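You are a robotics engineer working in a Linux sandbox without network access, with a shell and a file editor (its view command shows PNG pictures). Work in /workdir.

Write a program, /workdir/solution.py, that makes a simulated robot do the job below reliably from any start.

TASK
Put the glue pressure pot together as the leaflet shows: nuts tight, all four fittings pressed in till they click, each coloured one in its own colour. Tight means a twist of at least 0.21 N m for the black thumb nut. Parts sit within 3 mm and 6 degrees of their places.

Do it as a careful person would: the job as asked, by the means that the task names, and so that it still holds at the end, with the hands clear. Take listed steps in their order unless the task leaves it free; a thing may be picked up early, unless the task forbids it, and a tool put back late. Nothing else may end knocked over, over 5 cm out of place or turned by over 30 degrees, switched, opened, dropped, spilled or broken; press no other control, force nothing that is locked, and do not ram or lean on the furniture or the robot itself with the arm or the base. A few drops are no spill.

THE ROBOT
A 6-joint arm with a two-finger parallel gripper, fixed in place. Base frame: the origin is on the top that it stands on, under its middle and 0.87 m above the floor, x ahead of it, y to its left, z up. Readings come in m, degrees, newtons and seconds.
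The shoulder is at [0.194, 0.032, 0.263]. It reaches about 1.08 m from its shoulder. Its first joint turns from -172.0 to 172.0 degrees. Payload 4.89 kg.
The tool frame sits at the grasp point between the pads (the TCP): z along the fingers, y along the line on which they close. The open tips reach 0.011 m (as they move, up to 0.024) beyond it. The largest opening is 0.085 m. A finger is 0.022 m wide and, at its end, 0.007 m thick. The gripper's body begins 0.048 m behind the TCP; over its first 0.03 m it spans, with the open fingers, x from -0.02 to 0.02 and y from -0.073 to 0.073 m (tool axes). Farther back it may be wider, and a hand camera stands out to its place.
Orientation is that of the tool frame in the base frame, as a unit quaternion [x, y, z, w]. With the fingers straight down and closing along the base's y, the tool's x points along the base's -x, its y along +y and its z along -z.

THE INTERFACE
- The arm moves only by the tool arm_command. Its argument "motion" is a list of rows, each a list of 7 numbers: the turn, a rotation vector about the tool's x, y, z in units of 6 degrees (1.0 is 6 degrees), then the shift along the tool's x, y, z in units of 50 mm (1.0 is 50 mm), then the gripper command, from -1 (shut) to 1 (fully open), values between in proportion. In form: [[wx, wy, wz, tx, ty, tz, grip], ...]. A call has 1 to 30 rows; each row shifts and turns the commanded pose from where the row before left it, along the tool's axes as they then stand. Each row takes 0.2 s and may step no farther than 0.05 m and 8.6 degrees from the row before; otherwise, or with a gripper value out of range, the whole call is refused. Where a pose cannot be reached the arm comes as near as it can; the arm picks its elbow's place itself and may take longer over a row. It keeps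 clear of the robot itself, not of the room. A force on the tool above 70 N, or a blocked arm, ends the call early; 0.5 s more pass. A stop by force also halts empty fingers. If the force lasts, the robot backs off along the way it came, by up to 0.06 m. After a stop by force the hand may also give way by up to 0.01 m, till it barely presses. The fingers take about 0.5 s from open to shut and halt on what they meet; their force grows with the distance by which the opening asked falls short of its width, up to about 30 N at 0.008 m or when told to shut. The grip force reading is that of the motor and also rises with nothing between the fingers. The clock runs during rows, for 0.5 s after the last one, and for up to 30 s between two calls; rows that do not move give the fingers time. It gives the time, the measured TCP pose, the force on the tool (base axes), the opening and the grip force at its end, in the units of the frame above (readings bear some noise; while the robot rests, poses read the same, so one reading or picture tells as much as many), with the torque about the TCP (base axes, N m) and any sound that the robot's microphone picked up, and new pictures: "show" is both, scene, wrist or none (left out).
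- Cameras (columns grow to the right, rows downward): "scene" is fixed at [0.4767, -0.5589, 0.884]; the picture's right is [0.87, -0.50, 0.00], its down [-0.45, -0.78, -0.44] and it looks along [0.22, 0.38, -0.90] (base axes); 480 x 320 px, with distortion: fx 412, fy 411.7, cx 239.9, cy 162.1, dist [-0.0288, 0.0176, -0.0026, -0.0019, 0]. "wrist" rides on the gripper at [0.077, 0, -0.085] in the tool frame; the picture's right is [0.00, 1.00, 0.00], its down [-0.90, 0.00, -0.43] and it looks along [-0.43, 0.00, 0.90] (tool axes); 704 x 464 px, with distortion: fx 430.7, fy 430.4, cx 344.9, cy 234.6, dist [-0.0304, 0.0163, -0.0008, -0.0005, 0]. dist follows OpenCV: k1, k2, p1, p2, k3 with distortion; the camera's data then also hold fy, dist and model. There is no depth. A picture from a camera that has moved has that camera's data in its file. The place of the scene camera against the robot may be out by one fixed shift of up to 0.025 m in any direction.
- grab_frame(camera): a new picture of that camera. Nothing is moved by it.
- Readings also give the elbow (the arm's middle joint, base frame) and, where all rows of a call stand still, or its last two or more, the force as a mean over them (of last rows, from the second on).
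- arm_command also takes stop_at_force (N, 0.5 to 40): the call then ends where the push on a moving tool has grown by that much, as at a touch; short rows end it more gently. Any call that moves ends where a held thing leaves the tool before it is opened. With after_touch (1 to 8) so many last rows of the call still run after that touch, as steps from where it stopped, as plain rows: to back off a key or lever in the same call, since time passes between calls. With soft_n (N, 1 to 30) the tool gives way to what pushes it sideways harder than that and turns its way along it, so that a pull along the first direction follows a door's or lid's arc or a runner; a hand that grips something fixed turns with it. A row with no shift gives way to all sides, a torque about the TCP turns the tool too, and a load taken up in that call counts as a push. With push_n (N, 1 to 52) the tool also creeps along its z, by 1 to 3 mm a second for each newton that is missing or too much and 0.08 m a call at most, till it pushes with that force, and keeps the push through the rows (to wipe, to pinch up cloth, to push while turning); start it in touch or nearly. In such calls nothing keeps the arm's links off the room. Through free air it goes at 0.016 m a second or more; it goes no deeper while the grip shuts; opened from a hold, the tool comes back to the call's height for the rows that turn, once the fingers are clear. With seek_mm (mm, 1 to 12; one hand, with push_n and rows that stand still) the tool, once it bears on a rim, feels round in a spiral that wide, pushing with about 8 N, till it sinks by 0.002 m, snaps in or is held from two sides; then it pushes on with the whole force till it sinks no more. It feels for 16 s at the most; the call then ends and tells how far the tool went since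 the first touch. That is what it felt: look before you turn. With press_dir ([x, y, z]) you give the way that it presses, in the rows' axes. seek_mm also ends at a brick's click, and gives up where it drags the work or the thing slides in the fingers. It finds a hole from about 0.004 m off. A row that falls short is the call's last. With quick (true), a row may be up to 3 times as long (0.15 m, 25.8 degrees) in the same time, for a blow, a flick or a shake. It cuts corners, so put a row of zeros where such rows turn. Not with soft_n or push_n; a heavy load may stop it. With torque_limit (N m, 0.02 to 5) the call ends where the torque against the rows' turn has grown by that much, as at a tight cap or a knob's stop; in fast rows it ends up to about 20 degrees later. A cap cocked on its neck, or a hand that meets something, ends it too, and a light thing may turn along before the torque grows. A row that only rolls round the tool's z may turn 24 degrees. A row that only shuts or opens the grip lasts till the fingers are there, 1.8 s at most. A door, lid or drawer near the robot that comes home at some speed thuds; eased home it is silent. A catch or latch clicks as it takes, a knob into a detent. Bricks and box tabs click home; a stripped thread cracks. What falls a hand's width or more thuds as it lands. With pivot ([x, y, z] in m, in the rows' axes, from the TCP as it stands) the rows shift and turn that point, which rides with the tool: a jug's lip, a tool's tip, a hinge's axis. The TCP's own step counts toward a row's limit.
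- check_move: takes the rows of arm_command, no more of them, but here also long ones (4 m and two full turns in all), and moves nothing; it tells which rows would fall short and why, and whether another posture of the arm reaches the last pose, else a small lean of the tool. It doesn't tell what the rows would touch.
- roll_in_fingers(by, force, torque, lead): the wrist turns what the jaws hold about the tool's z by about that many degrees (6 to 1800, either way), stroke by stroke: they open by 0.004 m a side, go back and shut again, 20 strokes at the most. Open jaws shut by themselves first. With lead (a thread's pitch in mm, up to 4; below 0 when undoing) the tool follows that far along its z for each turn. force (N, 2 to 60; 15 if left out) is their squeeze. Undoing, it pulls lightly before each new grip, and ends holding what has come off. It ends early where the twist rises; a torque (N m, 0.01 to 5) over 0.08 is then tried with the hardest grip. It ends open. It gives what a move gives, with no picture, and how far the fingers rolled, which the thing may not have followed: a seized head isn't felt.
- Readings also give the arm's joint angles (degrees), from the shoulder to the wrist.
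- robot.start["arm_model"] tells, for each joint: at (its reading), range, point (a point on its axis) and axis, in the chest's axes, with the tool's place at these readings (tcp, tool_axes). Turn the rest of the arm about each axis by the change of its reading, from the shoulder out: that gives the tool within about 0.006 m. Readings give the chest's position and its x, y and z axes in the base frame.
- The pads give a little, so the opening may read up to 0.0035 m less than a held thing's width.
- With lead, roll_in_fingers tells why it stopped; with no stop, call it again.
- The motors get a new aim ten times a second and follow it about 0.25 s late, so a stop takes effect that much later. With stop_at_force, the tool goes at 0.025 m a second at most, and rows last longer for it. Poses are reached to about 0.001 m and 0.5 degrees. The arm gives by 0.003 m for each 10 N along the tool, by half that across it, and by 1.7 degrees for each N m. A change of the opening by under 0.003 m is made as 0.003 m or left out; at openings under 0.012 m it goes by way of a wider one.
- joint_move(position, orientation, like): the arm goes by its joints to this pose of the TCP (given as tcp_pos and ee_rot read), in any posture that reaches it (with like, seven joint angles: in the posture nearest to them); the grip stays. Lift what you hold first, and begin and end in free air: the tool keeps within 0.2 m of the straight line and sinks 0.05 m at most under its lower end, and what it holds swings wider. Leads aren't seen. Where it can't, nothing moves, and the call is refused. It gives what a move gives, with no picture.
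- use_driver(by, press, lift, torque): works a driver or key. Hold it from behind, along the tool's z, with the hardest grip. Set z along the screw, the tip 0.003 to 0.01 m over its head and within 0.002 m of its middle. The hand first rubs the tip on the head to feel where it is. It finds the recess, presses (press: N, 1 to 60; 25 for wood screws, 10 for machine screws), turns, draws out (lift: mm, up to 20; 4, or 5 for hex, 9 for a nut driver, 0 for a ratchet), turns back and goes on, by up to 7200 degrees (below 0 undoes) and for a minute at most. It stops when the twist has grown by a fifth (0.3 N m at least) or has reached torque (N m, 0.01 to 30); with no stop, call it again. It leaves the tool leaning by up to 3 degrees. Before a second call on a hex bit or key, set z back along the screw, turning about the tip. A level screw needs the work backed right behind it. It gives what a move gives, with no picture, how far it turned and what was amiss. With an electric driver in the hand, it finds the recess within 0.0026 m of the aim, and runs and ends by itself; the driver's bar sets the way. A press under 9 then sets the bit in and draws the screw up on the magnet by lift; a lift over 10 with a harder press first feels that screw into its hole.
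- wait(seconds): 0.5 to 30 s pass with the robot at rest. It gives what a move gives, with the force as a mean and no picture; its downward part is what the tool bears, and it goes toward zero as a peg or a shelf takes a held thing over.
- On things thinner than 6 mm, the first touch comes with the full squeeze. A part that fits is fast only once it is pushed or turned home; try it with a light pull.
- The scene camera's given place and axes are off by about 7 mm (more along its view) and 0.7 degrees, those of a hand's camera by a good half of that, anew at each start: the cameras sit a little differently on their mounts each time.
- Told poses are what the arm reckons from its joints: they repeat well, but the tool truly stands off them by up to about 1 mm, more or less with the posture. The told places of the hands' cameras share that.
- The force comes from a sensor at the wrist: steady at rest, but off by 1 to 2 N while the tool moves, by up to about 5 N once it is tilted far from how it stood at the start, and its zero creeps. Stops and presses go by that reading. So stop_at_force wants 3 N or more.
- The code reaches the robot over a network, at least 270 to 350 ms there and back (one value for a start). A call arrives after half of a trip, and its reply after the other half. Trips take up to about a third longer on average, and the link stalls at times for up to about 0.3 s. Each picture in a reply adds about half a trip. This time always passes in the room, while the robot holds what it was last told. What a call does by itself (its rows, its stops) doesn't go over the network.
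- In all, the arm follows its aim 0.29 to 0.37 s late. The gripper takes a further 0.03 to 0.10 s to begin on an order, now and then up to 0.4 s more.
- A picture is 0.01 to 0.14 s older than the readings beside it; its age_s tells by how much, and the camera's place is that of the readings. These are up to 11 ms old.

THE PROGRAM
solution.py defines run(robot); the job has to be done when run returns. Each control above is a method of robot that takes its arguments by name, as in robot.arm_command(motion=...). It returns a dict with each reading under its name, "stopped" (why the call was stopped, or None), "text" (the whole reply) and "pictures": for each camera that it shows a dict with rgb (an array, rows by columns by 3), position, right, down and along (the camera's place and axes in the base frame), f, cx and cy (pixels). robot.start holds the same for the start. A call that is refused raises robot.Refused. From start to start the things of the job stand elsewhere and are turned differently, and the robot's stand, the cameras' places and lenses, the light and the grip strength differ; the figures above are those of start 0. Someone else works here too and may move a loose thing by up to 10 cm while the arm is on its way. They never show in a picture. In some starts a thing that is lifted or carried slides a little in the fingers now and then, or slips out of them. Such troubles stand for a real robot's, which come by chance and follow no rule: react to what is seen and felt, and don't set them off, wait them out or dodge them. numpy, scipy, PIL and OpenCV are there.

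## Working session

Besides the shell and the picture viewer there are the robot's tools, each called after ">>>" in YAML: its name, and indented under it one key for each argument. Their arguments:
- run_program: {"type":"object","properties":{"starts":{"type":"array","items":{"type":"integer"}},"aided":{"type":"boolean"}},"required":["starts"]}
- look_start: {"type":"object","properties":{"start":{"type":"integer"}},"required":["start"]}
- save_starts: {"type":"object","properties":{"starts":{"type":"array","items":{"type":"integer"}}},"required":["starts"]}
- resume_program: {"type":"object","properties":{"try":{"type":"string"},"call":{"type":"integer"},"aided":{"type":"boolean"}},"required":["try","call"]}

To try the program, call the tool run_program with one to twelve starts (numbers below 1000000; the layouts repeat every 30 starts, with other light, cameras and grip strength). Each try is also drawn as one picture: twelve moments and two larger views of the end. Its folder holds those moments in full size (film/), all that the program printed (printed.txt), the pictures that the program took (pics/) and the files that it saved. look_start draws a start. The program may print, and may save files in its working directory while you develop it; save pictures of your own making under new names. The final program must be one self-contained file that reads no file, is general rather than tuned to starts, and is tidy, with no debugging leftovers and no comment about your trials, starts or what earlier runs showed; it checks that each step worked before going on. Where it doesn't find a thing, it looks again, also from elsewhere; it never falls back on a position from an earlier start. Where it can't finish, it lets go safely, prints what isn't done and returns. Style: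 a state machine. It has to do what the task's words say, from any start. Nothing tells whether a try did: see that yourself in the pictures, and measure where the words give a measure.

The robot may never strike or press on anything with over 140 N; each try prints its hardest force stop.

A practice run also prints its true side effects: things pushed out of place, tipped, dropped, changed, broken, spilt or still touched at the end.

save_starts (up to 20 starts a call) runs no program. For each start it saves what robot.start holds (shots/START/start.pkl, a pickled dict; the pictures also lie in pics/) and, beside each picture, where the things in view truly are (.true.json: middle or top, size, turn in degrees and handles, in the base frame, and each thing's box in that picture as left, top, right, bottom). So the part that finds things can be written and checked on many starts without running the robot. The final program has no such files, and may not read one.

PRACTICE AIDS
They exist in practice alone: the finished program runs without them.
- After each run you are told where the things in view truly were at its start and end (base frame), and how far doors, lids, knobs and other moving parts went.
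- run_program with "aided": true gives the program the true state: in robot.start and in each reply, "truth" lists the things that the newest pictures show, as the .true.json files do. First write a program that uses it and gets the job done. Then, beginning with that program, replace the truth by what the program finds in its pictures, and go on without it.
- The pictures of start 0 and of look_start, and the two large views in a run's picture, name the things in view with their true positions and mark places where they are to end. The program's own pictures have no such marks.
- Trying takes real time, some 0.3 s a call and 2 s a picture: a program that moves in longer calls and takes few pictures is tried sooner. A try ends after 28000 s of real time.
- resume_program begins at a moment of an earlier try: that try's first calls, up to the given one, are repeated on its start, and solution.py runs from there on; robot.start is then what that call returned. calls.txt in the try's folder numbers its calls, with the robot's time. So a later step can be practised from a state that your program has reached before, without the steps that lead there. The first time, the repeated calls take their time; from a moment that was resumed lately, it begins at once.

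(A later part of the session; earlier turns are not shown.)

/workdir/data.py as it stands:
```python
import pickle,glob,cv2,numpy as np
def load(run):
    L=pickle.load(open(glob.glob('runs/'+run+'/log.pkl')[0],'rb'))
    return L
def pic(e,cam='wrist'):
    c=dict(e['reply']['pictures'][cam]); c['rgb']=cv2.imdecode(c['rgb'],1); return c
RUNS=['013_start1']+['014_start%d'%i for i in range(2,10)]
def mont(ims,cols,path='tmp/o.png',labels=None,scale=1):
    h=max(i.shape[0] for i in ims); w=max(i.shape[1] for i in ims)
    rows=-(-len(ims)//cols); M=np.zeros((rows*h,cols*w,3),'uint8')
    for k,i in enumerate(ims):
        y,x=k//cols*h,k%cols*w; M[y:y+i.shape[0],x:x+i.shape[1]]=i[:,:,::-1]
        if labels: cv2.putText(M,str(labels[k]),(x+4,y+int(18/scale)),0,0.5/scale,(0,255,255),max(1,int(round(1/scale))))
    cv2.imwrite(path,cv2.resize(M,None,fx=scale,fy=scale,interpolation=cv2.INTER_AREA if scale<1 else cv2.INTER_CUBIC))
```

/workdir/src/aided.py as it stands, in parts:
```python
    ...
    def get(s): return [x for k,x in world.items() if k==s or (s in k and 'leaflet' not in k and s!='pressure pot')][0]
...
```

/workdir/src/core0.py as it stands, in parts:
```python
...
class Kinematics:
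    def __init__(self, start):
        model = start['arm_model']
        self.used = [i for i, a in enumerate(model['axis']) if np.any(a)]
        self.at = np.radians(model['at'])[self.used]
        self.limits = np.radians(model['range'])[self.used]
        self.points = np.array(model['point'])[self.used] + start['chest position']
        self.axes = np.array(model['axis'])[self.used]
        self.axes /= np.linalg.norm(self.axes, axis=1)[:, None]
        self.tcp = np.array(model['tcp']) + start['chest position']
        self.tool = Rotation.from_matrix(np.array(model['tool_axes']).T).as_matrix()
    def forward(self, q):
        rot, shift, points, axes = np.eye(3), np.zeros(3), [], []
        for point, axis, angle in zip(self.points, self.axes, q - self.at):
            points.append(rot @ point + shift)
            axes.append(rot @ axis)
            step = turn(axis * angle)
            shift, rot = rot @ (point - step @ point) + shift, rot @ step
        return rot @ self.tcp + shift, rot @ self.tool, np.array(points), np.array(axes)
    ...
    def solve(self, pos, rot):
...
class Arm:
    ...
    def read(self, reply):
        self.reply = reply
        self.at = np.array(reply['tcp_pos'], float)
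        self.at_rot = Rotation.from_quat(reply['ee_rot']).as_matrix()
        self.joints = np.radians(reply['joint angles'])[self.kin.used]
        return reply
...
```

```bash
cd /workdir && cat > src/a_geometry.py <<'EOF'
import math
from dataclasses import dataclass
from functools import cached_property, lru_cache

import cv2
import numpy as np
from scipy.spatial.transform import Rotation

MM = 1e-3
DEG = math.pi / 180
UP = np.array([0.0, 0.0, 1.0])
FLIP = np.diag([-1.0, 1.0, -1.0])


# ---------------------------------------------------------------- geometry

def turn(vector):
    return cv2.Rodrigues(np.asarray(vector, float))[0]


def turn_of(rot):
    return Rotation.from_matrix(rot).as_rotvec()


def about_z(degrees):
    c, s = math.cos(degrees * DEG), math.sin(degrees * DEG)
    return np.array([[c, -s, 0], [s, c, 0], [0, 0, 1]])


def heading(degrees):
    return about_z(degrees)[:, 0]


def bearing_of(vector):
    return math.atan2(vector[1], vector[0]) / DEG


def wrap(angle, period=360.0):
    return (angle + period / 2) % period - period / 2


def length(vector):
    return float(np.linalg.norm(vector))


def unit(vectors):
    return vectors / (np.linalg.norm(vectors, axis=-1, keepdims=True) + 1e-12)


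def align(a, b):
    """The rotation vector that takes direction a to direction b."""
    axis = np.cross(a, b)
    if length(axis) < 1e-9:
        return np.zeros(3) if a @ b > 0 else math.pi * unit(np.cross(a, [1.0, 0.1, 0.0]))
    return unit(axis) * math.atan2(length(axis), a @ b)


def hand(yaw, lean=0.0):
    """Fingers down, the camera behind them as seen along yaw; lean tips them forward."""
    return about_z(yaw) @ turn([0, -lean * DEG, 0]) @ FLIP


def split(rot):
    """A tool orientation as its yaw and the rotation vector of its lean."""
    lean = align(-UP, rot[:, 2])
    return bearing_of((turn(-lean) @ rot @ FLIP)[:, 0]), lean


def disc(radius, step):
    """Level offsets on a square grid, out to a radius."""
    line = np.arange(-(radius // step), radius // step + 1) * step
    grid = np.stack(np.meshgrid(line, line, [0.0]), -1).reshape(-1, 3)
    return grid[np.linalg.norm(grid, axis=1) <= radius + 1e-9]


class Pose:
    def __init__(self, pos=(0, 0, 0), rot=np.eye(3)):
        self.pos, self.rot = np.array(pos, float), rot

    def __matmul__(self, other):
        return Pose(self(other.pos), self.rot @ other.rot)

    def __call__(self, points):
        return np.asarray(points) @ self.rot.T + self.pos

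    def __add__(self, shift):
        return Pose(self.pos + shift, self.rot)

    def turned(self, vector, about):
        rot = turn(vector)
        return Pose(about + rot @ (self.pos - about), rot @ self.rot)

    @property
    def inverse(self):
        return Pose(-self.rot.T @ self.pos, self.rot.T)

    @property
    def axis(self):
        return self.rot[:, 2]

    @property
    def tilt(self):
        return math.acos(np.clip(self.rot[2, 2], -1, 1)) / DEG

    @property
    def yaw(self):
        return bearing_of((turn(align(self.axis, UP)) @ self.rot)[:, 0])


EOF
cat > src/c_shapes.py <<'EOF'
# ---------------------------------------------------------------- shapes of the parts

@dataclass(frozen=True)
class Tube:
    """A piece of a part, in mm, parallel to the part's axis and `out` away from it toward `at`."""
    radius: float
    bottom: float
    top: float
    colour: str = None
    bore: float = 0.0
    out: float = 0.0
    at: float = 0.0
    hexagon: bool = False
    face: str = None
    filler: bool = False

    def rim(self, radius, angles):
        """Points round the tube, and the outward directions there."""
        facing = angles - wrap(angles, 60 * DEG) if self.hexagon and radius == self.radius else angles
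        radial = np.c_[np.cos(angles), np.sin(angles), 0 * angles] / np.cos(angles - facing)[:, None]
        return heading(self.at) * self.out + radial * radius, np.c_[np.cos(facing), np.sin(facing), 0 * angles]


def spaced(span, pitch, least):
    count = max(least, round(span / pitch))
    return (np.arange(count) + 0.5) / count


class Shape:
    """A part's outline and coloured skin, as a camera would see them."""

    def __init__(self, *tubes):
        self.tubes = tubes
        self.table = MM * np.array([[*heading(t.at)[:2] * t.out, t.bore, t.radius, t.bottom, t.top] for t in tubes])
        self.height = self.table[:, 5].max()
        self.radius = max(t.out + t.radius for t in tubes) * MM
        self.pitch = max(2.0, self.radius / MM / 16)
        rims, skin, hull = [], [], []
        for tube in tubes:
            for z, way in ((tube.bottom, -1), (tube.top, 1)):
                hull.append(tube.rim(tube.radius, 2 * math.pi * spaced(tube.radius, 1.2, 8))[0] + UP * z)
                for radius, side in ((tube.radius, 1), (tube.bore, -1)):
                    if radius and not tube.filler:
                        points, out = tube.rim(radius, 2 * math.pi * spaced(radius * 6, self.pitch, 12))
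                        points += UP * z
                        free = ~self.contains((points + 0.2 * (side * out - way * UP)) * MM)
                        rims.append(np.c_[points * MM, np.cross(UP, out)][free])
            skin += self.paint(tube)
        self.rims, self.hull = np.concatenate(rims), np.concatenate(hull) * MM
        self.skin = np.concatenate(skin)

    def paint(self, tube):
        """Rows of point, outward direction and colour number on a tube's faces and wall."""
        rows, pitch = [], 2 * self.pitch
        for z, way, colour in ((tube.bottom, -1, tube.colour), (tube.top, 1, tube.face or tube.colour)):
            for share in spaced(tube.radius - tube.bore, pitch, 1) if colour else ():
                radius = tube.bore + (tube.radius - tube.bore) * share
                points = tube.rim(radius, 2 * math.pi * spaced(radius * 6, pitch, 6))[0] + UP * z
                rows += [[*p * MM, 0, 0, way, COLOURS.index(colour)] for p in points]
        for share in spaced(tube.top - tube.bottom, pitch, 1) if tube.colour and not tube.face == tube.colour else ():
            points, out = tube.rim(tube.radius, 2 * math.pi * spaced(tube.radius * 6, pitch, 8))
            points += UP * (tube.bottom + (tube.top - tube.bottom) * share)
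            rows += [[*p * MM, *o, COLOURS.index(tube.colour)] for p, o in zip(points, out)]
        return [np.array(rows).reshape(-1, 7)]

    def contains(self, points):
        x, y, bore, radius, bottom, top = self.table.T
        radial, z = np.hypot(points[:, :1] - x, points[:, 1:2] - y), points[:, 2:]
        return ((radial >= bore) & (radial < radius) & (z > bottom) & (z < top)).any(axis=1)

    def hides(self, points, eye):
        """Which of the points lie behind the shape, seen from the eye (both in its own frame)."""
        x, y, bore, radius, bottom, top = self.table.T
        ray = unit(eye - points) + 1e-9
        dx, dy, flat = points[:, :1] - x, points[:, 1:2] - y, (ray[:, :2] ** 2).sum(1, keepdims=True)
        middle = -(dx * ray[:, :1] + dy * ray[:, 1:2]) / flat
        miss = dx ** 2 + dy ** 2 - middle ** 2 * flat
        outer, inner = (np.sqrt(np.maximum(r ** 2 - miss, 0) / flat) for r in (radius - 0.1 * MM, bore + 0.1 * MM))
        ends = np.stack([bottom + 0.1 * MM - points[:, 2:], top - 0.1 * MM - points[:, 2:]]) / ray[:, 2:]
        enter = np.maximum(np.maximum(ends.min(0), middle - outer), 0)
        leave = np.minimum(ends.max(0), middle + outer)
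        return ((enter < leave) & ((enter < middle - inner) | (leave > middle + inner))).any(axis=1)

    def outline(self, eye):
        """Rows of point and direction along the edges that show."""
        rows = [self.rims]
        for tube in self.tubes:
            to_eye = eye / MM - heading(tube.at) * tube.out
            if tube.filler or length(to_eye[:2]) < tube.radius:
                continue
            grazing = bearing_of(to_eye) * DEG + np.array([-1, 1]) * math.acos(tube.radius / length(to_eye[:2]))
            feet = tube.rim(tube.radius, np.arange(30, 360, 60) * DEG if tube.hexagon else grazing)[0]
            heights = tube.bottom + (tube.top - tube.bottom) * spaced(tube.top - tube.bottom, 1.5 * self.pitch, 1)
            rows.append([[x * MM, y * MM, z * MM, 0, 0, 1] for x, y, _ in feet for z in heights])
        rows = np.concatenate(rows)
        return rows[~self.hides(rows[:, :3], eye)]

    def surface(self, eye):
        rows = self.skin[(unit(eye - self.skin[:, :3]) * self.skin[:, 3:6]).sum(1) > 0.25]
        return rows[~self.hides(rows[:, :3], eye)]


STUDS = (90, 210, 330)
STUD_CIRCLE = 76
PORTS = {'red': 30, 'blue': 150, 'dark': 270}
PORT_CIRCLE = 40


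def lugs(radius, bottom, top, **more):
    return [tube for at in STUDS for tube in (
        Tube(radius, bottom, top, out=STUD_CIRCLE, at=at, **more),
        Tube(7, bottom, top, out=63, at=at, filler=True),
        *(Tube(8, bottom, top, out=out, at=at + side * swing, filler=True)
          for side in (-1, 1) for out, swing in ((63, 9), (73, 9.8))))]


COLOURS = ('red', 'blue', 'dark', 'steel', 'yellow', 'brass', 'teal', 'mesh', 'white')
POT = Shape(Tube(70, 0, 6, 'teal'), Tube(50.1, 6, 14, filler=True), Tube(54.5, 6, 110, 'teal', bore=50.1),
            Tube(23, 14, 20, 'steel', bore=19), Tube(64, 99, 105, 'teal', bore=54.4),
            *lugs(12, 99, 105, colour='teal'), *(Tube(4, 105, 137, face='steel', out=STUD_CIRCLE, at=at) for at in STUDS))
LID = Shape(Tube(63.8, 0, 8), Tube(13, 8, 30, bore=5.2), *lugs(12.4, 0, 8, bore=4.75, face='steel'),
            *(Tube(10.9, 8, 14, colour, bore=5.2, out=PORT_CIRCLE, at=at) for colour, at in PORTS.items()))
STRAINER = Shape(Tube(18, 0, 3), Tube(17, 3, 66, 'mesh'), Tube(18, 66, 76, 'yellow', bore=8.8))
GASKET = Shape(Tube(63.5, 0, 8, 'red', bore=55.2))
WASHER = Shape(Tube(11, 0, 8, 'steel', bore=4.4, face='steel'))
NUT = Shape(Tube(8.5, 0, 5, 'dark', bore=4.25), Tube(14.5, 5, 17, 'dark', bore=4.25))
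RISER = Shape(Tube(4.75, 0, 71, 'brass'), Tube(10.5, 71, 89, 'brass', hexagon=True), Tube(4.5, 89, 107, 'brass'))
REGULATOR = Shape(Tube(4.75, 0, 13, 'brass'), Tube(12, 13, 35), Tube(12.7, 35, 59, 'blue'))
GAUGE = Shape(Tube(4.75, 0, 13, 'brass'), Tube(8, 13, 23, 'brass', hexagon=True),
              Tube(20, 23, 43, 'dark', bore=18.1), Tube(18.1, 23, 43, 'dark', face='white'))
VALVE = Shape(Tube(4.75, 0, 13, 'brass'), Tube(9, 13, 21, 'brass', hexagon=True), Tube(9, 21, 47, 'red'))


EOF
cat > src/b_hand.py <<'EOF'
# ---------------------------------------------------------------- the hand's own shape

def tip(width):
    """How far the finger tips reach beyond the TCP."""
    return float(np.interp(width / MM, [17, 30, 42, 64, 85], [24, 23.4, 22, 18, 11])) * MM


def finger_boxes(width):
    """Boxes (x, x, y, y, z, z, point spacing) in mm round the fingers, in the tool frame."""
    half, end = width / MM / 2, tip(width) / MM
    sections = ((11, 7, end - 10, end, 5), (11, 13, -20, end - 10, 7), (18, 35, -48, -20, 12))
    return [(-x, x, *sorted((side * half, side * (half + out))), back, front, pitch)
            for side in (-1, 1) for x, out, back, front, pitch in sections]


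EOF
cat > src/d_vision.py <<'EOF'
# ---------------------------------------------------------------- seeing

def ramp(value, low, high):
    return np.clip((value - low) / (high - low), 0, 1)


class View:
    """A picture without its distortion, with the camera's place and what the fingers cover."""

    def __init__(self, picture, mount=Pose(), tool=None, width=None):
        self.lens = np.array([[picture['f'], 0, picture['cx']], [0, picture['fy'], picture['cy']], [0, 0, 1]])
        self.rows, self.columns = picture['rgb'].shape[:2]
        maps = cv2.initUndistortRectifyMap(self.lens, np.array(picture['dist'], float), None, self.lens,
                                           (self.columns, self.rows), cv2.CV_32FC1)
        self.rgb = cv2.remap(picture['rgb'], *maps, cv2.INTER_CUBIC, borderMode=cv2.BORDER_REPLICATE)
        axes = np.array([picture[name] for name in ('right', 'down', 'along')]).T
        self.told = Pose(picture['position'], Rotation.from_matrix(axes).as_matrix())
        self.camera = self.told @ mount
        self.tool, self.width = tool, width

    @cached_property
    def smooth(self):
        return cv2.GaussianBlur(self.rgb.astype(np.float32), (0, 0), 0.7)

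    @cached_property
    def shade(self):
        return np.sqrt(self.smooth + 8)

    @cached_property
    def edges(self):
        """For eight directions, how surely an edge runs across each pixel (0 to 1)."""
        dx, dy = (cv2.Sobel(self.shade, -1, *order, scale=1 / 8) for order in ((1, 0), (0, 1)))
        across = [np.linalg.norm(dx * math.cos(a) + dy * math.sin(a), axis=2) for a in np.arange(8) * math.pi / 8]
        sharp = [np.maximum(across[k] - across[k - 4] - 0.02, 0) for k in range(8)]
        return np.array([cv2.GaussianBlur(s / (s + 0.12), (0, 0), 0.8) for s in sharp])

    @cached_property
    def colours(self):
        return colour_maps(self.smooth)

    @cached_property
    def covered(self):
        """The depth from which on the fingers cover each pixel."""
        depth = np.full((self.rows, self.columns), np.inf, np.float32)
        if self.tool is not None:
            for box in finger_boxes(self.width):
                limits = np.reshape(box[:6], (3, 2)) + [-0.7, 0.7]
                corners = self.tool(np.stack(np.meshgrid(*limits), -1).reshape(-1, 3) * MM)
                mask = np.zeros(depth.shape, np.uint8)
                cv2.fillConvexPoly(mask, cv2.convexHull(self.project(corners)[0].round().astype(np.int32)), 1)
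                v, u = np.nonzero(mask)
                rays = np.c_[u, v, np.ones(len(u))] @ (self.tool.rot.T @ self.camera.rot @ np.linalg.inv(self.lens)).T
                near = ((limits.T[:, None] * MM - self.tool.inverse(self.camera.pos)) / (rays + 1e-9)).min(0).max(1)
                depth[v, u] = np.minimum(depth[v, u], near)
        return depth

    def project(self, points):
        local = (points - self.camera.pos) @ (self.camera.rot @ self.lens.T)
        depth = np.maximum(local[..., 2], 1e-3)
        return local[..., :2] / depth[..., None], depth

    def pixels(self, points):
        """The row and column of each point, and whether it shows in the picture."""
        uv, depth = self.project(points)
        u, v = np.moveaxis(uv + 0.5, -1, 0).astype(int)
        inside = (u > 3) & (u < self.columns - 4) & (v > 3) & (v < self.rows - 4)
        u, v = u * inside, v * inside
        return v, u, inside & (depth < self.covered[v, u])

    def normals(self, points, directions):
        along = unit(self.project(points + directions * 0.2 * MM)[0] - self.project(points)[0])
        return np.c_[along[:, 1], -along[:, 0]]

    def unhidden(self, points, others):
        free = np.ones(len(points), bool)
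        for shape, pose in others:
            free &= ~shape.hides(pose.inverse(points), pose.inverse(self.camera.pos))
        return free

    def outline(self, shape, pose, others=()):
        rows = shape.outline(pose.inverse(self.camera.pos))
        rows = rows[self.unhidden(pose(rows[:, :3]), others)]
        points = pose(rows[:, :3])
        return points, self.normals(points, rows[:, 3:] @ pose.rot.T)

    def rate(self, shape, pose, shifts=np.zeros((1, 3)), others=(), most=400):
        """How well the picture shows the shape at a pose, moved by each of the shifts (0 to 1)."""
        points, normals = self.outline(shape, pose, others)
        skin = shape.surface(pose.inverse(self.camera.pos))
        skin = skin[self.unhidden(pose(skin[:, :3]), others)]
        slants = np.round(np.arctan2(normals[:, 1], normals[:, 0]) / math.pi * 8).astype(int) % 8
        score = np.ones(len(shifts))
        for maps, layers, spots in ((self.edges, slants, points), (self.colours, skin[:, 6].astype(int), pose(skin[:, :3]))):
            chosen = np.random.default_rng(0).permutation(len(spots))[:most]
            v, u, shows = self.pixels(spots[chosen] + shifts[:, None])
            score *= (maps[layers[chosen], v, u] * shows).sum(1) / np.maximum(shows.sum(1), 0.6 * len(chosen) + 1)
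        return score

    def match(self, shape, pose, window, others=()):
        """Outline points, how far off the picture's edge is at each (px), its weight, and px per m of movement."""
        points, normals = self.outline(shape, pose, others)
        shows = self.pixels(points)[2]
        points, normals = points[shows], normals[shows]
        if not len(points):
            return points, np.zeros(0), np.zeros(0), points
        uv, depth = self.project(points)
        steps = np.arange(-window - 1, window + 1.1, 0.5)
        line = (uv[:, None] + normals[:, None] * steps[:, None]).astype(np.float32)
        profile = cv2.remap(self.shade, line, None, cv2.INTER_CUBIC, borderMode=cv2.BORDER_REPLICATE)
        slope = np.linalg.norm(profile[:, 2:] - profile[:, :-2], axis=2)
        left, middle, right = slope[:, :-2], slope[:, 1:-1], slope[:, 2:]
        strength = ramp(middle, 0.06, 0.3) * (middle >= left) * (middle > right)
        best = np.arange(len(uv)), np.argmax(strength * np.exp(-(steps[2:-2] / window) ** 2) + 0.02 * middle, axis=1)
        offset = steps[2:-2][best[1]] + 0.25 * ((left - right) / np.minimum(left - 2 * middle + right, -1e-6))[best].clip(-1, 1)
        gain = np.c_[normals, -(normals * uv).sum(1)] @ self.lens @ self.camera.rot.T / depth[:, None]
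        return points, offset, strength[best], gain


def equations(views, shape, pose, centre, window, others):
    """Weighted edge offsets, and how they change with the part's pose and with the camera's mount."""
    rows = []
    for view in views:
        points, offset, weight, gain = view.match(shape, pose, window, others)
        weight = np.sqrt(weight / (1 + (offset / (0.35 * window)) ** 2) ** 2)
        mount = -np.c_[gain @ view.camera.rot, np.cross(points - view.camera.pos, gain) @ view.camera.rot]
        rows.append(np.c_[offset, gain, np.cross(points - centre, gain), mount] * weight[:, None])
    rows = np.concatenate(rows)
    return rows[:, 0], rows[:, 1:7], rows[:, 7:]


def fit(views, shape, pose, slack, others=(), axes=np.eye(3), windows=(4, 3, 2, 2, 1.5, 1.5)):
    """The pose that lays the outline on the pictures' edges; slack is its freedom (mm, degrees) along the axes."""
    scale = np.kron(np.eye(2), axes) * (np.array(slack) * np.repeat([MM, DEG], 3))
    moved = np.zeros(6)
    for window in windows:
        centre = pose(UP * shape.height / 2)
        offset, change, _ = equations(views, shape, pose, centre, window, others)
        change = change @ scale
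        step = np.linalg.solve(change.T @ change + 4 * np.eye(6), change.T @ offset - 4 * moved)
        moved += step
        pose = pose.turned((scale @ step)[3:], centre) + (scale @ step)[:3]
    return pose


def calibrate(views, shape, pose, mount, windows):
    """The camera's true place on the hand, and the pose of a level part that all the views show."""
    for window in windows:
        for view in views:
            view.camera = view.told @ mount
        offset, change, remount = equations(views, shape, pose, pose.pos, window, ())
        step = np.linalg.lstsq(np.c_[change[:, [0, 1, 2, 5]], remount], offset, rcond=None)[0]
        pose = pose.turned(UP * step[3], pose.pos) + step[:3]
        mount = mount @ Pose(step[4:7], turn(step[7:]))
    return mount, pose


EOF
cat > tv.py <<'EOF'
import sys,glob,pickle,json,os,numpy as np,cv2
import data
_src=''.join(open('src/%s.py'%n).read() for n in ('a_geometry','b_hand','c_shapes','d_vision'))
exec(compile(_src,'vision','exec'),globals())
RUNS=['013_start1']+['014_start%d'%i for i in range(2,10)]+['015_start%d'%i for i in range(10,22)]
SH={'pressure pot':POT,'glue strainer':STRAINER,'lid gasket':GASKET,'pressure pot lid':LID,'thick washer':WASHER,'black thumb nut':NUT,'blue air regulator':REGULATOR,'black pressure gauge':GAUGE,'red safety valve':VALVE,'brass riser pipe':RISER}
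NM=dict(pot='pressure pot',strainer='glue strainer',gasket='lid gasket',lid='pressure pot lid',washer='thick washer',nut='black thumb nut',blue='blue air regulator',gauge='black pressure gauge',red='red safety valve',riser='brass riser pipe')
def toolof(r): return Pose(r['tcp_pos'],Rotation.from_quat(r['ee_rot']).as_matrix())
def mkview(e,mount=Pose(),cam='wrist'):
    r=e['reply']; return View(data.pic(e,cam),mount,toolof(r) if cam=='wrist' else None,r['gripper_width'])
def tpose(t):
    p=np.array(t['centre'],float); p[2]-=SH[t['name']].height/2
    if t['name']=='pressure pot': p+=heading(t['yaw']-90)*0.0095
    if t['name']=='pressure pot lid': p+=heading(t['yaw']-90)*0.012
    return Pose(p,about_z(t['yaw']))
def truths(e,name): return [t for t in e['reply']['truth'] if t['name']==NM[name]]
def overlay(v,items,sc=2,half=None,gamma=0.7,others=(),skin=False):
    im=cv2.resize((255*(v.rgb/255.)**gamma).astype('uint8'),None,fx=sc,fy=sc,interpolation=cv2.INTER_CUBIC)
    allp=[]
    for sh,p in items:
        P,_=v.outline(sh,p,others); ok=v.pixels(P)[2]; uv=(v.project(P[ok])[0]+0.5)*sc-0.5; allp.append(uv)
        for q in uv: cv2.circle(im,(int(round(q[0])),int(round(q[1]))),1,(0,255,0),-1)
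    if half:
        c=((v.project(items[0][1](UP*items[0][0].height/2))[0]+0.5)*sc).astype(int); h=int(half*sc)
        im=cv2.getRectSubPix(im,(2*h,2*h),(float(c[0]),float(c[1])))
    return im
def mounts():
    return {k:Pose(*v) for k,v in pickle.load(open('tmp/mounts.pkl','rb')).items()}
def fmt(p): return '%s yaw %.1f tilt %.1f'%((p.pos/MM).round(1),p.yaw,p.tilt)
EOF
cat > t_cal.py <<'EOF'
from tv import *
import tv,time
tv.colour_maps=lambda s: np.ones((9,)+s.shape[:2],np.float32)
out={}
for run in RUNS:
    L=data.load(run); E=[e for e in L if e['tag']=='cal']; t0=time.time()
    V=[mkview(e) for e in E]; T=tpose(truths(E[0],'lid')[0])
    A=[];b=[];Ps=[]
    for v in V:
        g=disc(0.012,0.001); p=T+g[np.argmax(v.rate(LID,T,g))]
        p=fit([v],LID,p,(5,5,10,0,0,5)); Ps.append(p)
        A.append(np.c_[np.eye(3),-v.told.rot]); b.append(p.pos)
    x=np.linalg.lstsq(np.r_[np.concatenate(A),np.c_[np.zeros((3,3)),np.eye(3)*0.05]],np.r_[np.concatenate(b),0,0,0],rcond=None)[0]
    m,p=calibrate(V,LID,Pose(x[:3],about_z(np.mean([p.yaw for p in Ps]))),Pose(x[3:]),(5,4,3,3,2,2,1.5,1.5,1.5))
    for v in V: v.camera=v.told@m
    off=np.concatenate([v.match(LID,p,2)[1] for v in V])
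    print(run,'mount',(m.pos/MM).round(1),(turn_of(m.rot)/DEG).round(2),'err',((p.pos-T.pos)/MM).round(1),round(p.yaw-T.yaw,1),'mad %.2f'%np.median(abs(off)),'%.1fs'%(time.time()-t0))
    out[run]=(m.pos,m.rot)
pickle.dump(out,open('tmp/mounts.pkl','wb'))
EOF
python3 t_cal.py
```

```text
013_start1 mount [-3.8  0.3  1.5] [-0.54 -0.09  0.41] err [-0.5  0.3 -0.6] -0.4 mad 0.26 0.6s
014_start2 mount [-0.4 -1.2 -0.8] [-0.1   0.22 -0.  ] err [ 0.7 -1.3 -2.7] -0.2 mad 0.94 0.5s
014_start3 mount [ 0.8  2.3 -3.8] [ 1.39 -0.44  1.07] err [-0.1 -0.6 -0.7] -1.5 mad 0.93 0.5s
014_start4 mount [ 0.9 -3.3  4.1] [-0.07  0.15 -0.02] err [ 1.8 -0.9 -0.3] 0.2 mad 0.34 0.5s
014_start5 mount [ 1.   1.6 -3.2] [ 0.01 -0.08  0.55] err [0.3 0.8 0.8] -0.9 mad 0.27 0.5s
014_start6 mount [-1.3  1.6 -1.8] [-0.24  0.3  -0.41] err [-0.9 -0.2 -1.2] -0.0 mad 0.40 0.5s
014_start7 mount [-0.4 -4.  -5.5] [-0.16  0.14 -0.41] err [ 0.7 -0.5  0.3] 0.5 mad 0.20 0.5s
014_start8 mount [ 3.9  2.8 -0.7] [-0.04  0.34 -0.15] err [-0.4 -0.3 -0.9] -0.2 mad 0.38 0.5s
014_start9 mount [-2.  -3.4  5. ] [-1.16 -0.64  2.55] err [ 0.1 -0.2 -0.6] -2.5 mad 0.98 0.5s
015_start10 mount [-0.2  4.7  3.2] [-0.27  0.05 -0.38] err [ 0.9 -0.6  0.1] -0.1 mad 0.30 0.5s
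015_start11 mount [-0.7 -0.8 -1.7] [-0.21  0.42 -0.09] err [-0.1 -0.  -0.2] 0.3 mad 0.37 0.5s
015_start12 mount [ 1.9 -1.3 -4.9] [-0.05 -0.15 -0.46] err [ 0.  -0.2 -0. ] -0.1 mad 0.25 0.5s
015_start13 mount [2.  1.  8.4] [-0.11 -0.16  0.46] err [-0.5  0.7 -0.7] -0.0 mad 0.24 0.5s
015_start14 mount [-2.3  0.2 -1.7] [-0.37  0.32 -0.24] err [ 0.7 -0.6 -0.6] 0.1 mad 0.28 0.5s
015_start15 mount [-0.2  1.5  1.5] [ 0.32 -0.24  1.39] err [-0.7 -0.8 -3.5] -1.7 mad 0.95 0.5s
015_start16 mount [-3.1 -2.2  2. ] [ 0.15  0.06 -0.12] err [ 0.8 -0.3 -0.9] -0.1 mad 0.28 0.5s
015_start17 mount [-2.   1.4  2.4] [0.1  0.16 0.01] err [ 0.1 -0.7 -0. ] 0.2 mad 0.19 0.5s
015_start18 mount [ 1.8 -3.1  5.2] [-0.99 -0.29  1.51] err [ 0.4 -0.7  0.8] -1.6 mad 0.64 0.5s
015_start19 mount [-1.4 -0.2  3.7] [ 0.08 -0.28  0.28] err [-0.8 -2.1 -4.6] -0.1 mad 1.07 0.5s
015_start20 mount [-4.1 -0.6  7.1] [-0.31  0.3   0.09] err [0.6 0.1 0.5] -0.1 mad 0.25 0.5s
015_start21 mount [-0.6  2.5 -2.1] [-0.12  0.26 -1.03] err [ 0.1 -0.2  0.1] 0.9 mad 0.18 0.5s
```

```bash
cd /workdir && cat > t2.py <<'EOF'
from tv import *
import tv,time
tv.colour_maps=lambda s: np.ones((9,)+s.shape[:2],np.float32)
M=mounts(); ims=[]
for run in ['014_start2','014_start9','015_start19','015_start17']:
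    L=data.load(run); E=[e for e in L if e['tag']=='cal']
    V=[mkview(e,M[run]) for e in E]; T=tpose(truths(E[0],'lid')[0])
    print(run,fmt(T))
    for v,e in zip(V,E):
        g=disc(0.012,0.001); p=T+g[np.argmax(v.rate(LID,T,g))]
        p=fit([v],LID,p,(5,5,10,0,0,5),windows=(6,4,3,2,2,1.5,1.5)); off=v.match(LID,p,2)[1]
        print('  ',fmt(p),'mad %.2f'%np.median(abs(off)),e['reply']['pictures']['wrist']['age_s'],e['reply']['joint angles'])
        if run in('014_start2',): ims.append(overlay(v,[(LID,p)],2,200))
data.mont(ims[:4],2,'tmp/o.png')
EOF
python3 t2.py
```

```text
014_start2 [ 531.    17.1 -122. ] yaw -42.0 tilt 0.0
   [ 532.    16.  -124.9] yaw -42.0 tilt 0.0 mad 0.81 0.021 [-13.6, 41.2, 0.0, 110.3, 131.6, 91.2, -3.1]
   [ 531.5   15.  -126.3] yaw -42.1 tilt 0.0 mad 0.44 0.03 [-13.4, 35.9, 0.0, 127.8, 163.7, 89.9, 116.6]
   [ 531.5   16.3 -124.2] yaw -42.0 tilt 0.0 mad 0.94 0.018 [-6.6, 30.9, 0.0, 136.9, 175.1, 96.9, 43.0]
   [ 531.5   15.6 -124.1] yaw -42.3 tilt 0.0 mad 0.96 0.025 [-15.4, 35.2, 0.0, 130.1, 165.4, 90.1, -55.4]
   [ 531.8   16.3 -123.9] yaw -42.1 tilt 0.0 mad 0.97 0.022 [-10.3, 37.4, 0.0, 132.9, 177.8, 96.7, -140.8]
014_start9 [ 535.5   19.5 -122. ] yaw -45.0 tilt 0.0
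   [ 535.3   19.5 -120.2] yaw -45.1 tilt 0.0 mad 0.98 0.033 [-13.2, 41.6, 0.0, 109.5, 131.1, 91.2, -3.0]
   [ 536.8   19.9 -121.4] yaw -45.8 tilt 0.0 mad 0.77 0.046 [-12.9, 36.1, 0.0, 127.1, 163.3, 90.1, 117.2]
   [ 534.8   20.1 -120.3] yaw -45.6 tilt 0.0 mad 0.91 0.049 [-6.3, 31.0, 0.0, 136.1, 174.2, 96.9, 43.1]
   [ 535.4   18.3 -121.6] yaw -45.1 tilt 0.0 mad 0.89 0.039 [-14.9, 35.4, 0.0, 129.3, 164.6, 90.1, -54.7]
   [ 535.7   18.9 -119.3] yaw -45.9 tilt 0.0 mad 1.01 0.049 [-10.0, 37.5, 0.0, 132.2, 177.1, 96.6, -140.2]
015_start19 [ 524.3   18.8 -122. ] yaw -40.0 tilt 0.0
   [ 523.7   16.  -121.8] yaw -40.0 tilt 0.0 mad 0.82 0.043 [-13.6, 40.9, 0.0, 111.3, 132.1, 91.2, -3.3]
   [ 523.1   15.1 -121.5] yaw -40.1 tilt 0.0 mad 1.10 0.021 [-13.4, 35.5, 0.0, 128.9, 164.2, 90.0, 116.8]
   [ 522.2   19.6 -122.2] yaw -39.8 tilt 0.0 mad 1.08 0.018 [-6.4, 30.7, 0.0, 138.0, 176.0, 97.0, 43.3]
   [ 523.3   16.9 -121.9] yaw -40.2 tilt 0.0 mad 1.04 0.037 [-15.4, 34.9, 0.0, 131.2, 166.2, 90.0, -55.3]
   [ 524.1   20.7 -121.9] yaw -40.1 tilt 0.0 mad 1.07 0.021 [-10.3, 37.1, 0.0, 133.9, 178.4, 96.6, -140.5]
015_start17 [ 535.5   20.5 -122. ] yaw -45.0 tilt 0.0
   [ 535.7   20.  -122.1] yaw -44.8 tilt 0.0 mad 0.14 0.04 [-13.2, 41.5, 0.0, 109.5, 131.0, 91.1, -2.8]
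   [ 535.6   19.9 -121.9] yaw -44.7 tilt 0.0 mad 0.14 0.017 [-12.8, 36.1, 0.0, 127.2, 163.4, 90.2, 117.5]
   [ 535.7   19.8 -122.2] yaw -44.8 tilt 0.0 mad 0.16 0.032 [-6.1, 31.1, 0.0, 136.0, 174.1, 96.9, 43.8]
   [ 535.7   19.9 -122.2] yaw -44.8 tilt 0.0 mad 0.17 0.033 [-14.8, 35.4, 0.0, 129.3, 164.7, 90.2, -54.5]
   [ 535.7   19.8 -121.9] yaw -44.8 tilt 0.0 mad 0.17 0.035 [-9.8, 37.6, 0.0, 132.4, 177.9, 96.5, -140.1]
```

View /workdir/tmp/o.png

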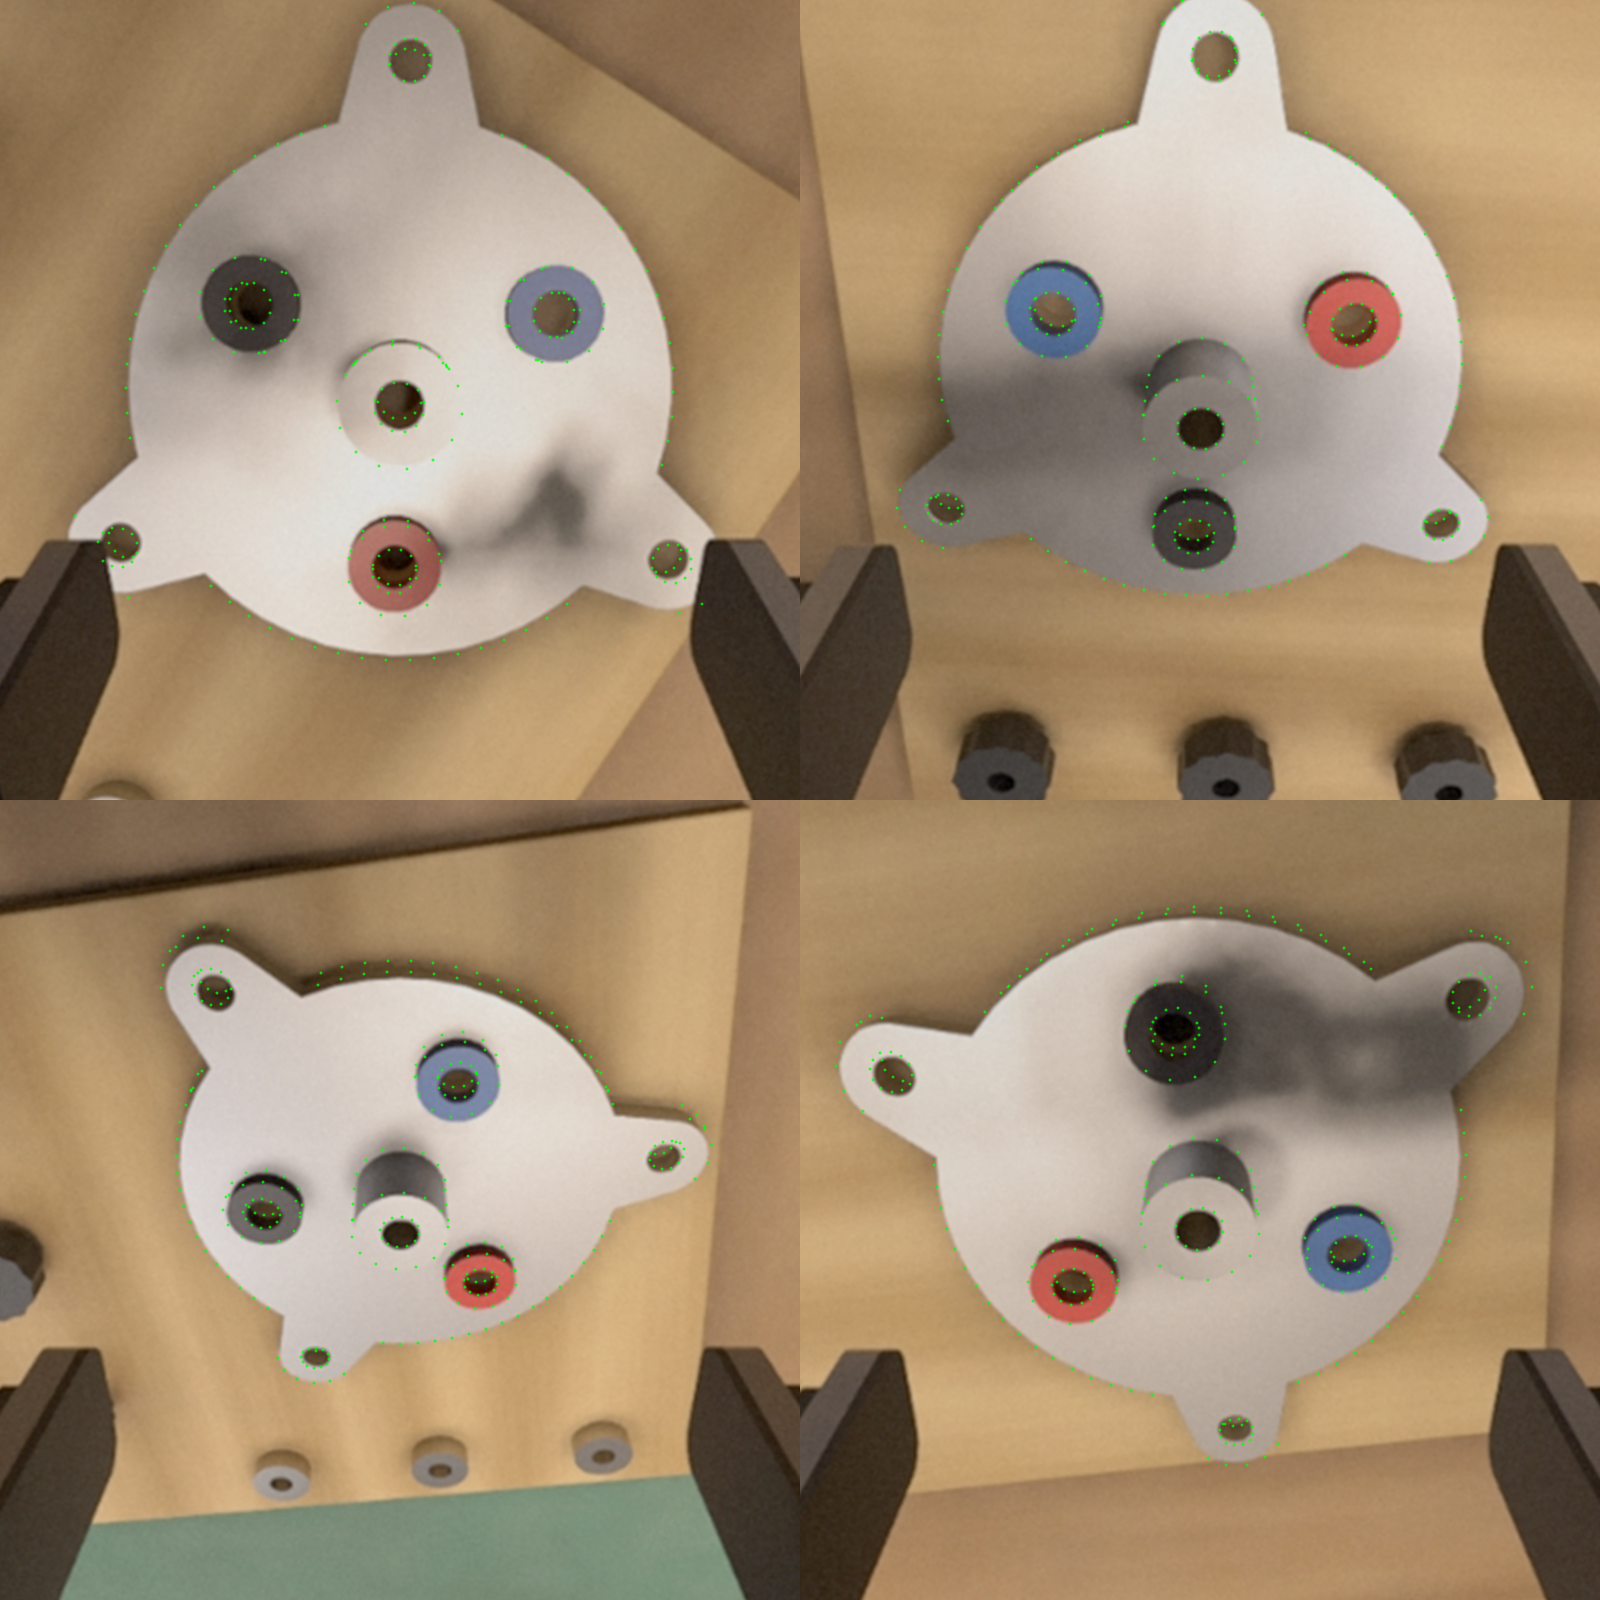

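```bash
cd /workdir && python3 -c "
import pickle,glob,json,numpy as np,collections
S=collections.defaultdict(dict)
for s in range(0,40):
    T=json.load(open('shots/%d/pics/000_scene.true.json'%s)); T=T if isinstance(T,list) else T['things']
    for t in T:
        if 'size' in t and 'leaflet' not in t['name']: S[t['name']][s]=tuple(int(round(x*1000)) for x in t['size'])
for k,v in S.items():
    print(k,collections.Counter(v.values()).most_common())
for s in range(40): print(s,S['pressure pot'].get(s),S['pressure pot lid'].get(s),S['lid gasket'].get(s))
"
```

```text
pressure pot [((157, 158, 137), 40)]
glue strainer [((36, 36, 76), 40)]
lid gasket [((127, 127, 8), 40)]
pressure pot lid [((156, 152, 30), 40)]
thick washer [((22, 22, 8), 40)]
black thumb nut [((30, 30, 17), 40)]
blue air regulator [((26, 26, 59), 40)]
black pressure gauge [((40, 40, 43), 40)]
red safety valve [((18, 20, 47), 40)]
brass riser pipe [((21, 24, 107), 40)]
lid board [((250, 260, 8), 25)]
0 (157, 158, 137) (156, 152, 30) (127, 127, 8)
1 (157, 158, 137) (156, 152, 30) (127, 127, 8)
2 (157, 158, 137) (156, 152, 30) (127, 127, 8)
3 (157, 158, 137) (156, 152, 30) (127, 127, 8)
4 (157, 158, 137) (156, 152, 30) (127, 127, 8)
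5 (157, 158, 137) (156, 152, 30) (127, 127, 8)
6 (157, 158, 137) (156, 152, 30) (127, 127, 8)
7 (157, 158, 137) (156, 152, 30) (127, 127, 8)
8 (157, 158, 137) (156, 152, 30) (127, 127, 8)
9 (157, 158, 137) (156, 152, 30) (127, 127, 8)
10 (157, 158, 137) (156, 152, 30) (127, 127, 8)
11 (157, 158, 137) (156, 152, 30) (127, 127, 8)
12 (157, 158, 137) (156, 152, 30) (127, 127, 8)
13 (157, 158, 137) (156, 152, 30) (127, 127, 8)
14 (157, 158, 137) (156, 152, 30) (127, 127, 8)
15 (157, 158, 137) (156, 152, 30) (127, 127, 8)
16 (157, 158, 137) (156, 152, 30) (127, 127, 8)
17 (157, 158, 137) (156, 152, 30) (127, 127, 8)
18 (157, 158, 137) (156, 152, 30) (127, 127, 8)
19 (157, 158, 137) (156, 152, 30) (127, 127, 8)
20 (157, 158, 137) (156, 152, 30) (127, 127, 8)
21 (157, 158, 137) (156, 152, 30) (127, 127, 8)
22 (157, 158, 137) (156, 152, 30) (127, 127, 8)
23 (157, 158, 137) (156, 152, 30) (127, 127, 8)
24 (157, 158, 137) (156, 152, 30) (127, 127, 8)
25 (157, 158, 137) (156, 152, 30) (127, 127, 8)
26 (157, 158, 137) (156, 152, 30) (127, 127, 8)
27 (157, 158, 137) (156, 152, 30) (127, 127, 8)
28 (157, 158, 137) (156, 152, 30) (127, 127, 8)
29 (157, 158, 137) (156, 152, 30) (127, 127, 8)
30 (157, 158, 137) (156, 152, 30) (127, 127, 8)
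31 (157, 158, 137) (156, 152, 30) (127, 127, 8)
32 (157, 158, 137) (156, 152, 30) (127, 127, 8)
33 (157, 158, 137) (156, 152, 30) (127, 127, 8)
34 (157, 158, 137) (156, 152, 30) (127, 127, 8)
35 (157, 158, 137) (156, 152, 30) (127, 127, 8)
36 (157, 158, 137) (156, 152, 30) (127, 127, 8)
37 (157, 158, 137) (156, 152, 30) (127, 127, 8)
38 (157, 158, 137) (156, 152, 30) (127, 127, 8)
39 (157, 158, 137) (156, 152, 30) (127, 127, 8)
```

```bash
cd /workdir && cat > t_cal.py <<'EOF'
from tv import *
import tv,time
tv.colour_maps=lambda s: np.ones((9,)+s.shape[:2],np.float32)
out={}
for run in RUNS:
    L=data.load(run); E=[e for e in L if e['tag']=='cal']; t0=time.time()
    V=[mkview(e) for e in E]; T=tpose(truths(E[0],'lid')[0])
    A=[];b=[];Ps=[]
    for v in V:
        ray=unit(T.pos-v.camera.pos)
        g=(disc(0.016,0.001)[:,None]+np.arange(-15,16,3)[:,None]*ray*MM).reshape(-1,3); p=T+g[np.argmax(v.rate(LID,T,g,most=150))]
        p=fit([v],LID,p,(5,5,10,0,0,5)); Ps.append(p)
        A.append(np.c_[np.eye(3),-v.told.rot]); b.append(p.pos)
    x=np.linalg.lstsq(np.r_[np.concatenate(A),np.c_[np.zeros((3,3)),np.eye(3)*0.05]],np.r_[np.concatenate(b),0,0,0],rcond=None)[0]
    m,p=calibrate(V,LID,Pose(x[:3],about_z(np.mean([p.yaw for p in Ps]))),Pose(x[3:]),(5,4,3,3,2,2,1.5,1.5,1.5))
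    for v in V: v.camera=v.told@m
    off=np.concatenate([v.match(LID,p,2)[1] for v in V])
    print(run,'mount',(m.pos/MM).round(1),(turn_of(m.rot)/DEG).round(2),'err',((p.pos-T.pos)/MM).round(1),round(p.yaw-T.yaw,1),'mad %.2f'%np.median(abs(off)),'%.1fs'%(time.time()-t0))
    out[run]=(m.pos,m.rot)
pickle.dump(out,open('tmp/mounts.pkl','wb'))
EOF
python3 t_cal.py
```

```text
013_start1 mount [-3.8  0.3  1.5] [-0.54 -0.09  0.4 ] err [-0.5  0.3 -0.6] -0.4 mad 0.25 1.1s
014_start2 mount [-0.3 -1.  -5.8] [-0.34  0.17  0.14] err [ 1.2 -1.3 -0.2] -0.3 mad 0.33 0.9s
014_start3 mount [  0.9  -4.1 -10.8] [-0.71 -0.45  0.05] err [ 0.7 -0.5  0.1] -0.7 mad 0.23 0.9s
014_start4 mount [ 0.9 -3.4  4.1] [-0.08  0.15 -0.05] err [ 1.8 -0.9 -0.3] 0.2 mad 0.34 0.9s
014_start5 mount [ 1.   1.6 -3.2] [ 0.01 -0.08  0.54] err [0.3 0.8 0.8] -0.9 mad 0.27 0.8s
014_start6 mount [-1.3  1.5 -1.8] [-0.25  0.31 -0.43] err [-0.9 -0.2 -1.2] 0.0 mad 0.40 0.9s
014_start7 mount [-0.4 -4.  -5.5] [-0.16  0.14 -0.4 ] err [ 0.7 -0.5  0.3] 0.5 mad 0.20 0.8s
014_start8 mount [ 3.9  2.8 -0.7] [-0.04  0.35 -0.18] err [-0.4 -0.3 -0.9] -0.2 mad 0.37 0.8s
014_start9 mount [-2.8 -0.4 10.1] [-0.09 -0.51 -0.14] err [-0.1 -0.4 -1. ] 0.1 mad 0.28 0.9s
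015_start10 mount [-0.2  4.7  3.2] [-0.27  0.05 -0.38] err [ 0.9 -0.6  0.1] -0.0 mad 0.30 0.9s
015_start11 mount [-0.7 -0.8 -1.7] [-0.22  0.42 -0.1 ] err [-0.1 -0.  -0.2] 0.3 mad 0.37 0.8s
015_start12 mount [ 1.9 -1.3 -4.9] [-0.05 -0.15 -0.46] err [ 0.  -0.2 -0. ] -0.1 mad 0.25 0.9s
015_start13 mount [2.  0.9 8.8] [-0.15 -0.16  0.46] err [-0.5  0.6 -0.8] 0.0 mad 0.18 0.9s
015_start14 mount [-2.3  0.2 -1.7] [-0.37  0.32 -0.24] err [ 0.7 -0.6 -0.6] 0.1 mad 0.28 0.9s
015_start15 mount [ 0.4  0.9 -7.3] [-0.33 -0.36 -0.19] err [ 0.2 -1.   0. ] -0.0 mad 0.32 0.9s
015_start16 mount [-3.1 -2.2  2. ] [ 0.15  0.06 -0.11] err [ 0.8 -0.3 -0.9] -0.1 mad 0.28 0.9s
015_start17 mount [-2.   1.4  2.4] [0.1  0.16 0.01] err [ 0.1 -0.7 -0. ] 0.3 mad 0.19 0.9s
015_start18 mount [1.3 0.6 7.4] [ 0.26 -0.19 -0.09] err [ 0.4 -0.7  0.1] 0.0 mad 0.17 0.9s
015_start19 mount [ -2.6   4.  -15.2] [0.15 0.01 0.06] err [ 1.  -0.5  0.7] -0.6 mad 0.25 0.9s
015_start20 mount [-4.4 -0.6  7.4] [-0.32  0.38 -0.07] err [0.6 0.1 0.4] 0.1 mad 0.25 0.9s
015_start21 mount [-0.6  2.5 -2.1] [-0.11  0.26 -1.03] err [ 0.1 -0.2  0.1] 0.9 mad 0.18 0.9s
```

```bash
cd /workdir && cat > t3.py <<'EOF'
from tv import *
import tv,time
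tv.colour_maps=lambda s: np.ones((9,)+s.shape[:2],np.float32)
M=mounts(); ims=[]; lab=[]
run=sys.argv[1]; L=data.load(run)
def near(e,name,at):
    return min(truths(e,name),key=lambda t:length(np.array(t['centre'])-at))
for name,tag,half in [('strainer','pre',100),('strainer','hover',130),('washer','pre',50),('washer','hover',60),('nut','pre',60),('nut','hover',70),('riser','pre',100),('riser','hover',130),('blue','pre',90),('blue','hover',110),('gauge','pre',90),('gauge','hover',110),('red','pre',90),('red','hover',100),('gasket','near',120),('gasket','hover',240)]:
    e=[e for e in L if e['tag']==tag and e['name']==name][0]
    v=mkview(e,M[run]); t=near(e,name,v.tool.pos); T=tpose(t); sh=SH[t['name']]
    p=fit([v],sh,T,(2,2,0.5,0.5,0.5,10),windows=(5,4,3,2,2,1.5))
    im=overlay(v,[(sh,p)],int(round(400/half/2+0.49)),half); ims.append(cv2.resize(im,(400,400),interpolation=cv2.INTER_AREA)); lab.append('%s %s %s'%(name,tag,((p.pos-T.pos)/MM).round(1)))
data.mont(ims,4,'tmp/o.png',labels=lab)
ims=[]
for tag in ('potlabel','pot'):
  for e in [e for e in L if e['tag']==tag]:
    v=mkview(e,M[run]); T=tpose(truths(e,'pot')[0]); T.pos[2]=-0.130
    p=fit([v],POT,T,(2,2,0.5,0,0,2)); print(fmt(T),fmt(p)); ims.append(overlay(v,[(POT,p)],2,195))
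data.mont(ims,2,'tmp/p.png')
EOF
python3 t3.py 015_start18
```

```text
[ 720.1 -255.7 -130. ] yaw -24.0 tilt 0.0 [ 719.8 -256.1 -130.1] yaw -24.0 tilt 0.0
[ 720.1 -255.7 -130. ] yaw -24.0 tilt 0.0 [ 719.9 -255.8 -130. ] yaw -23.9 tilt 0.0
[ 720.1 -255.7 -130. ] yaw -24.0 tilt 0.0 [ 720.  -255.8 -130.2] yaw -23.9 tilt 0.0
```

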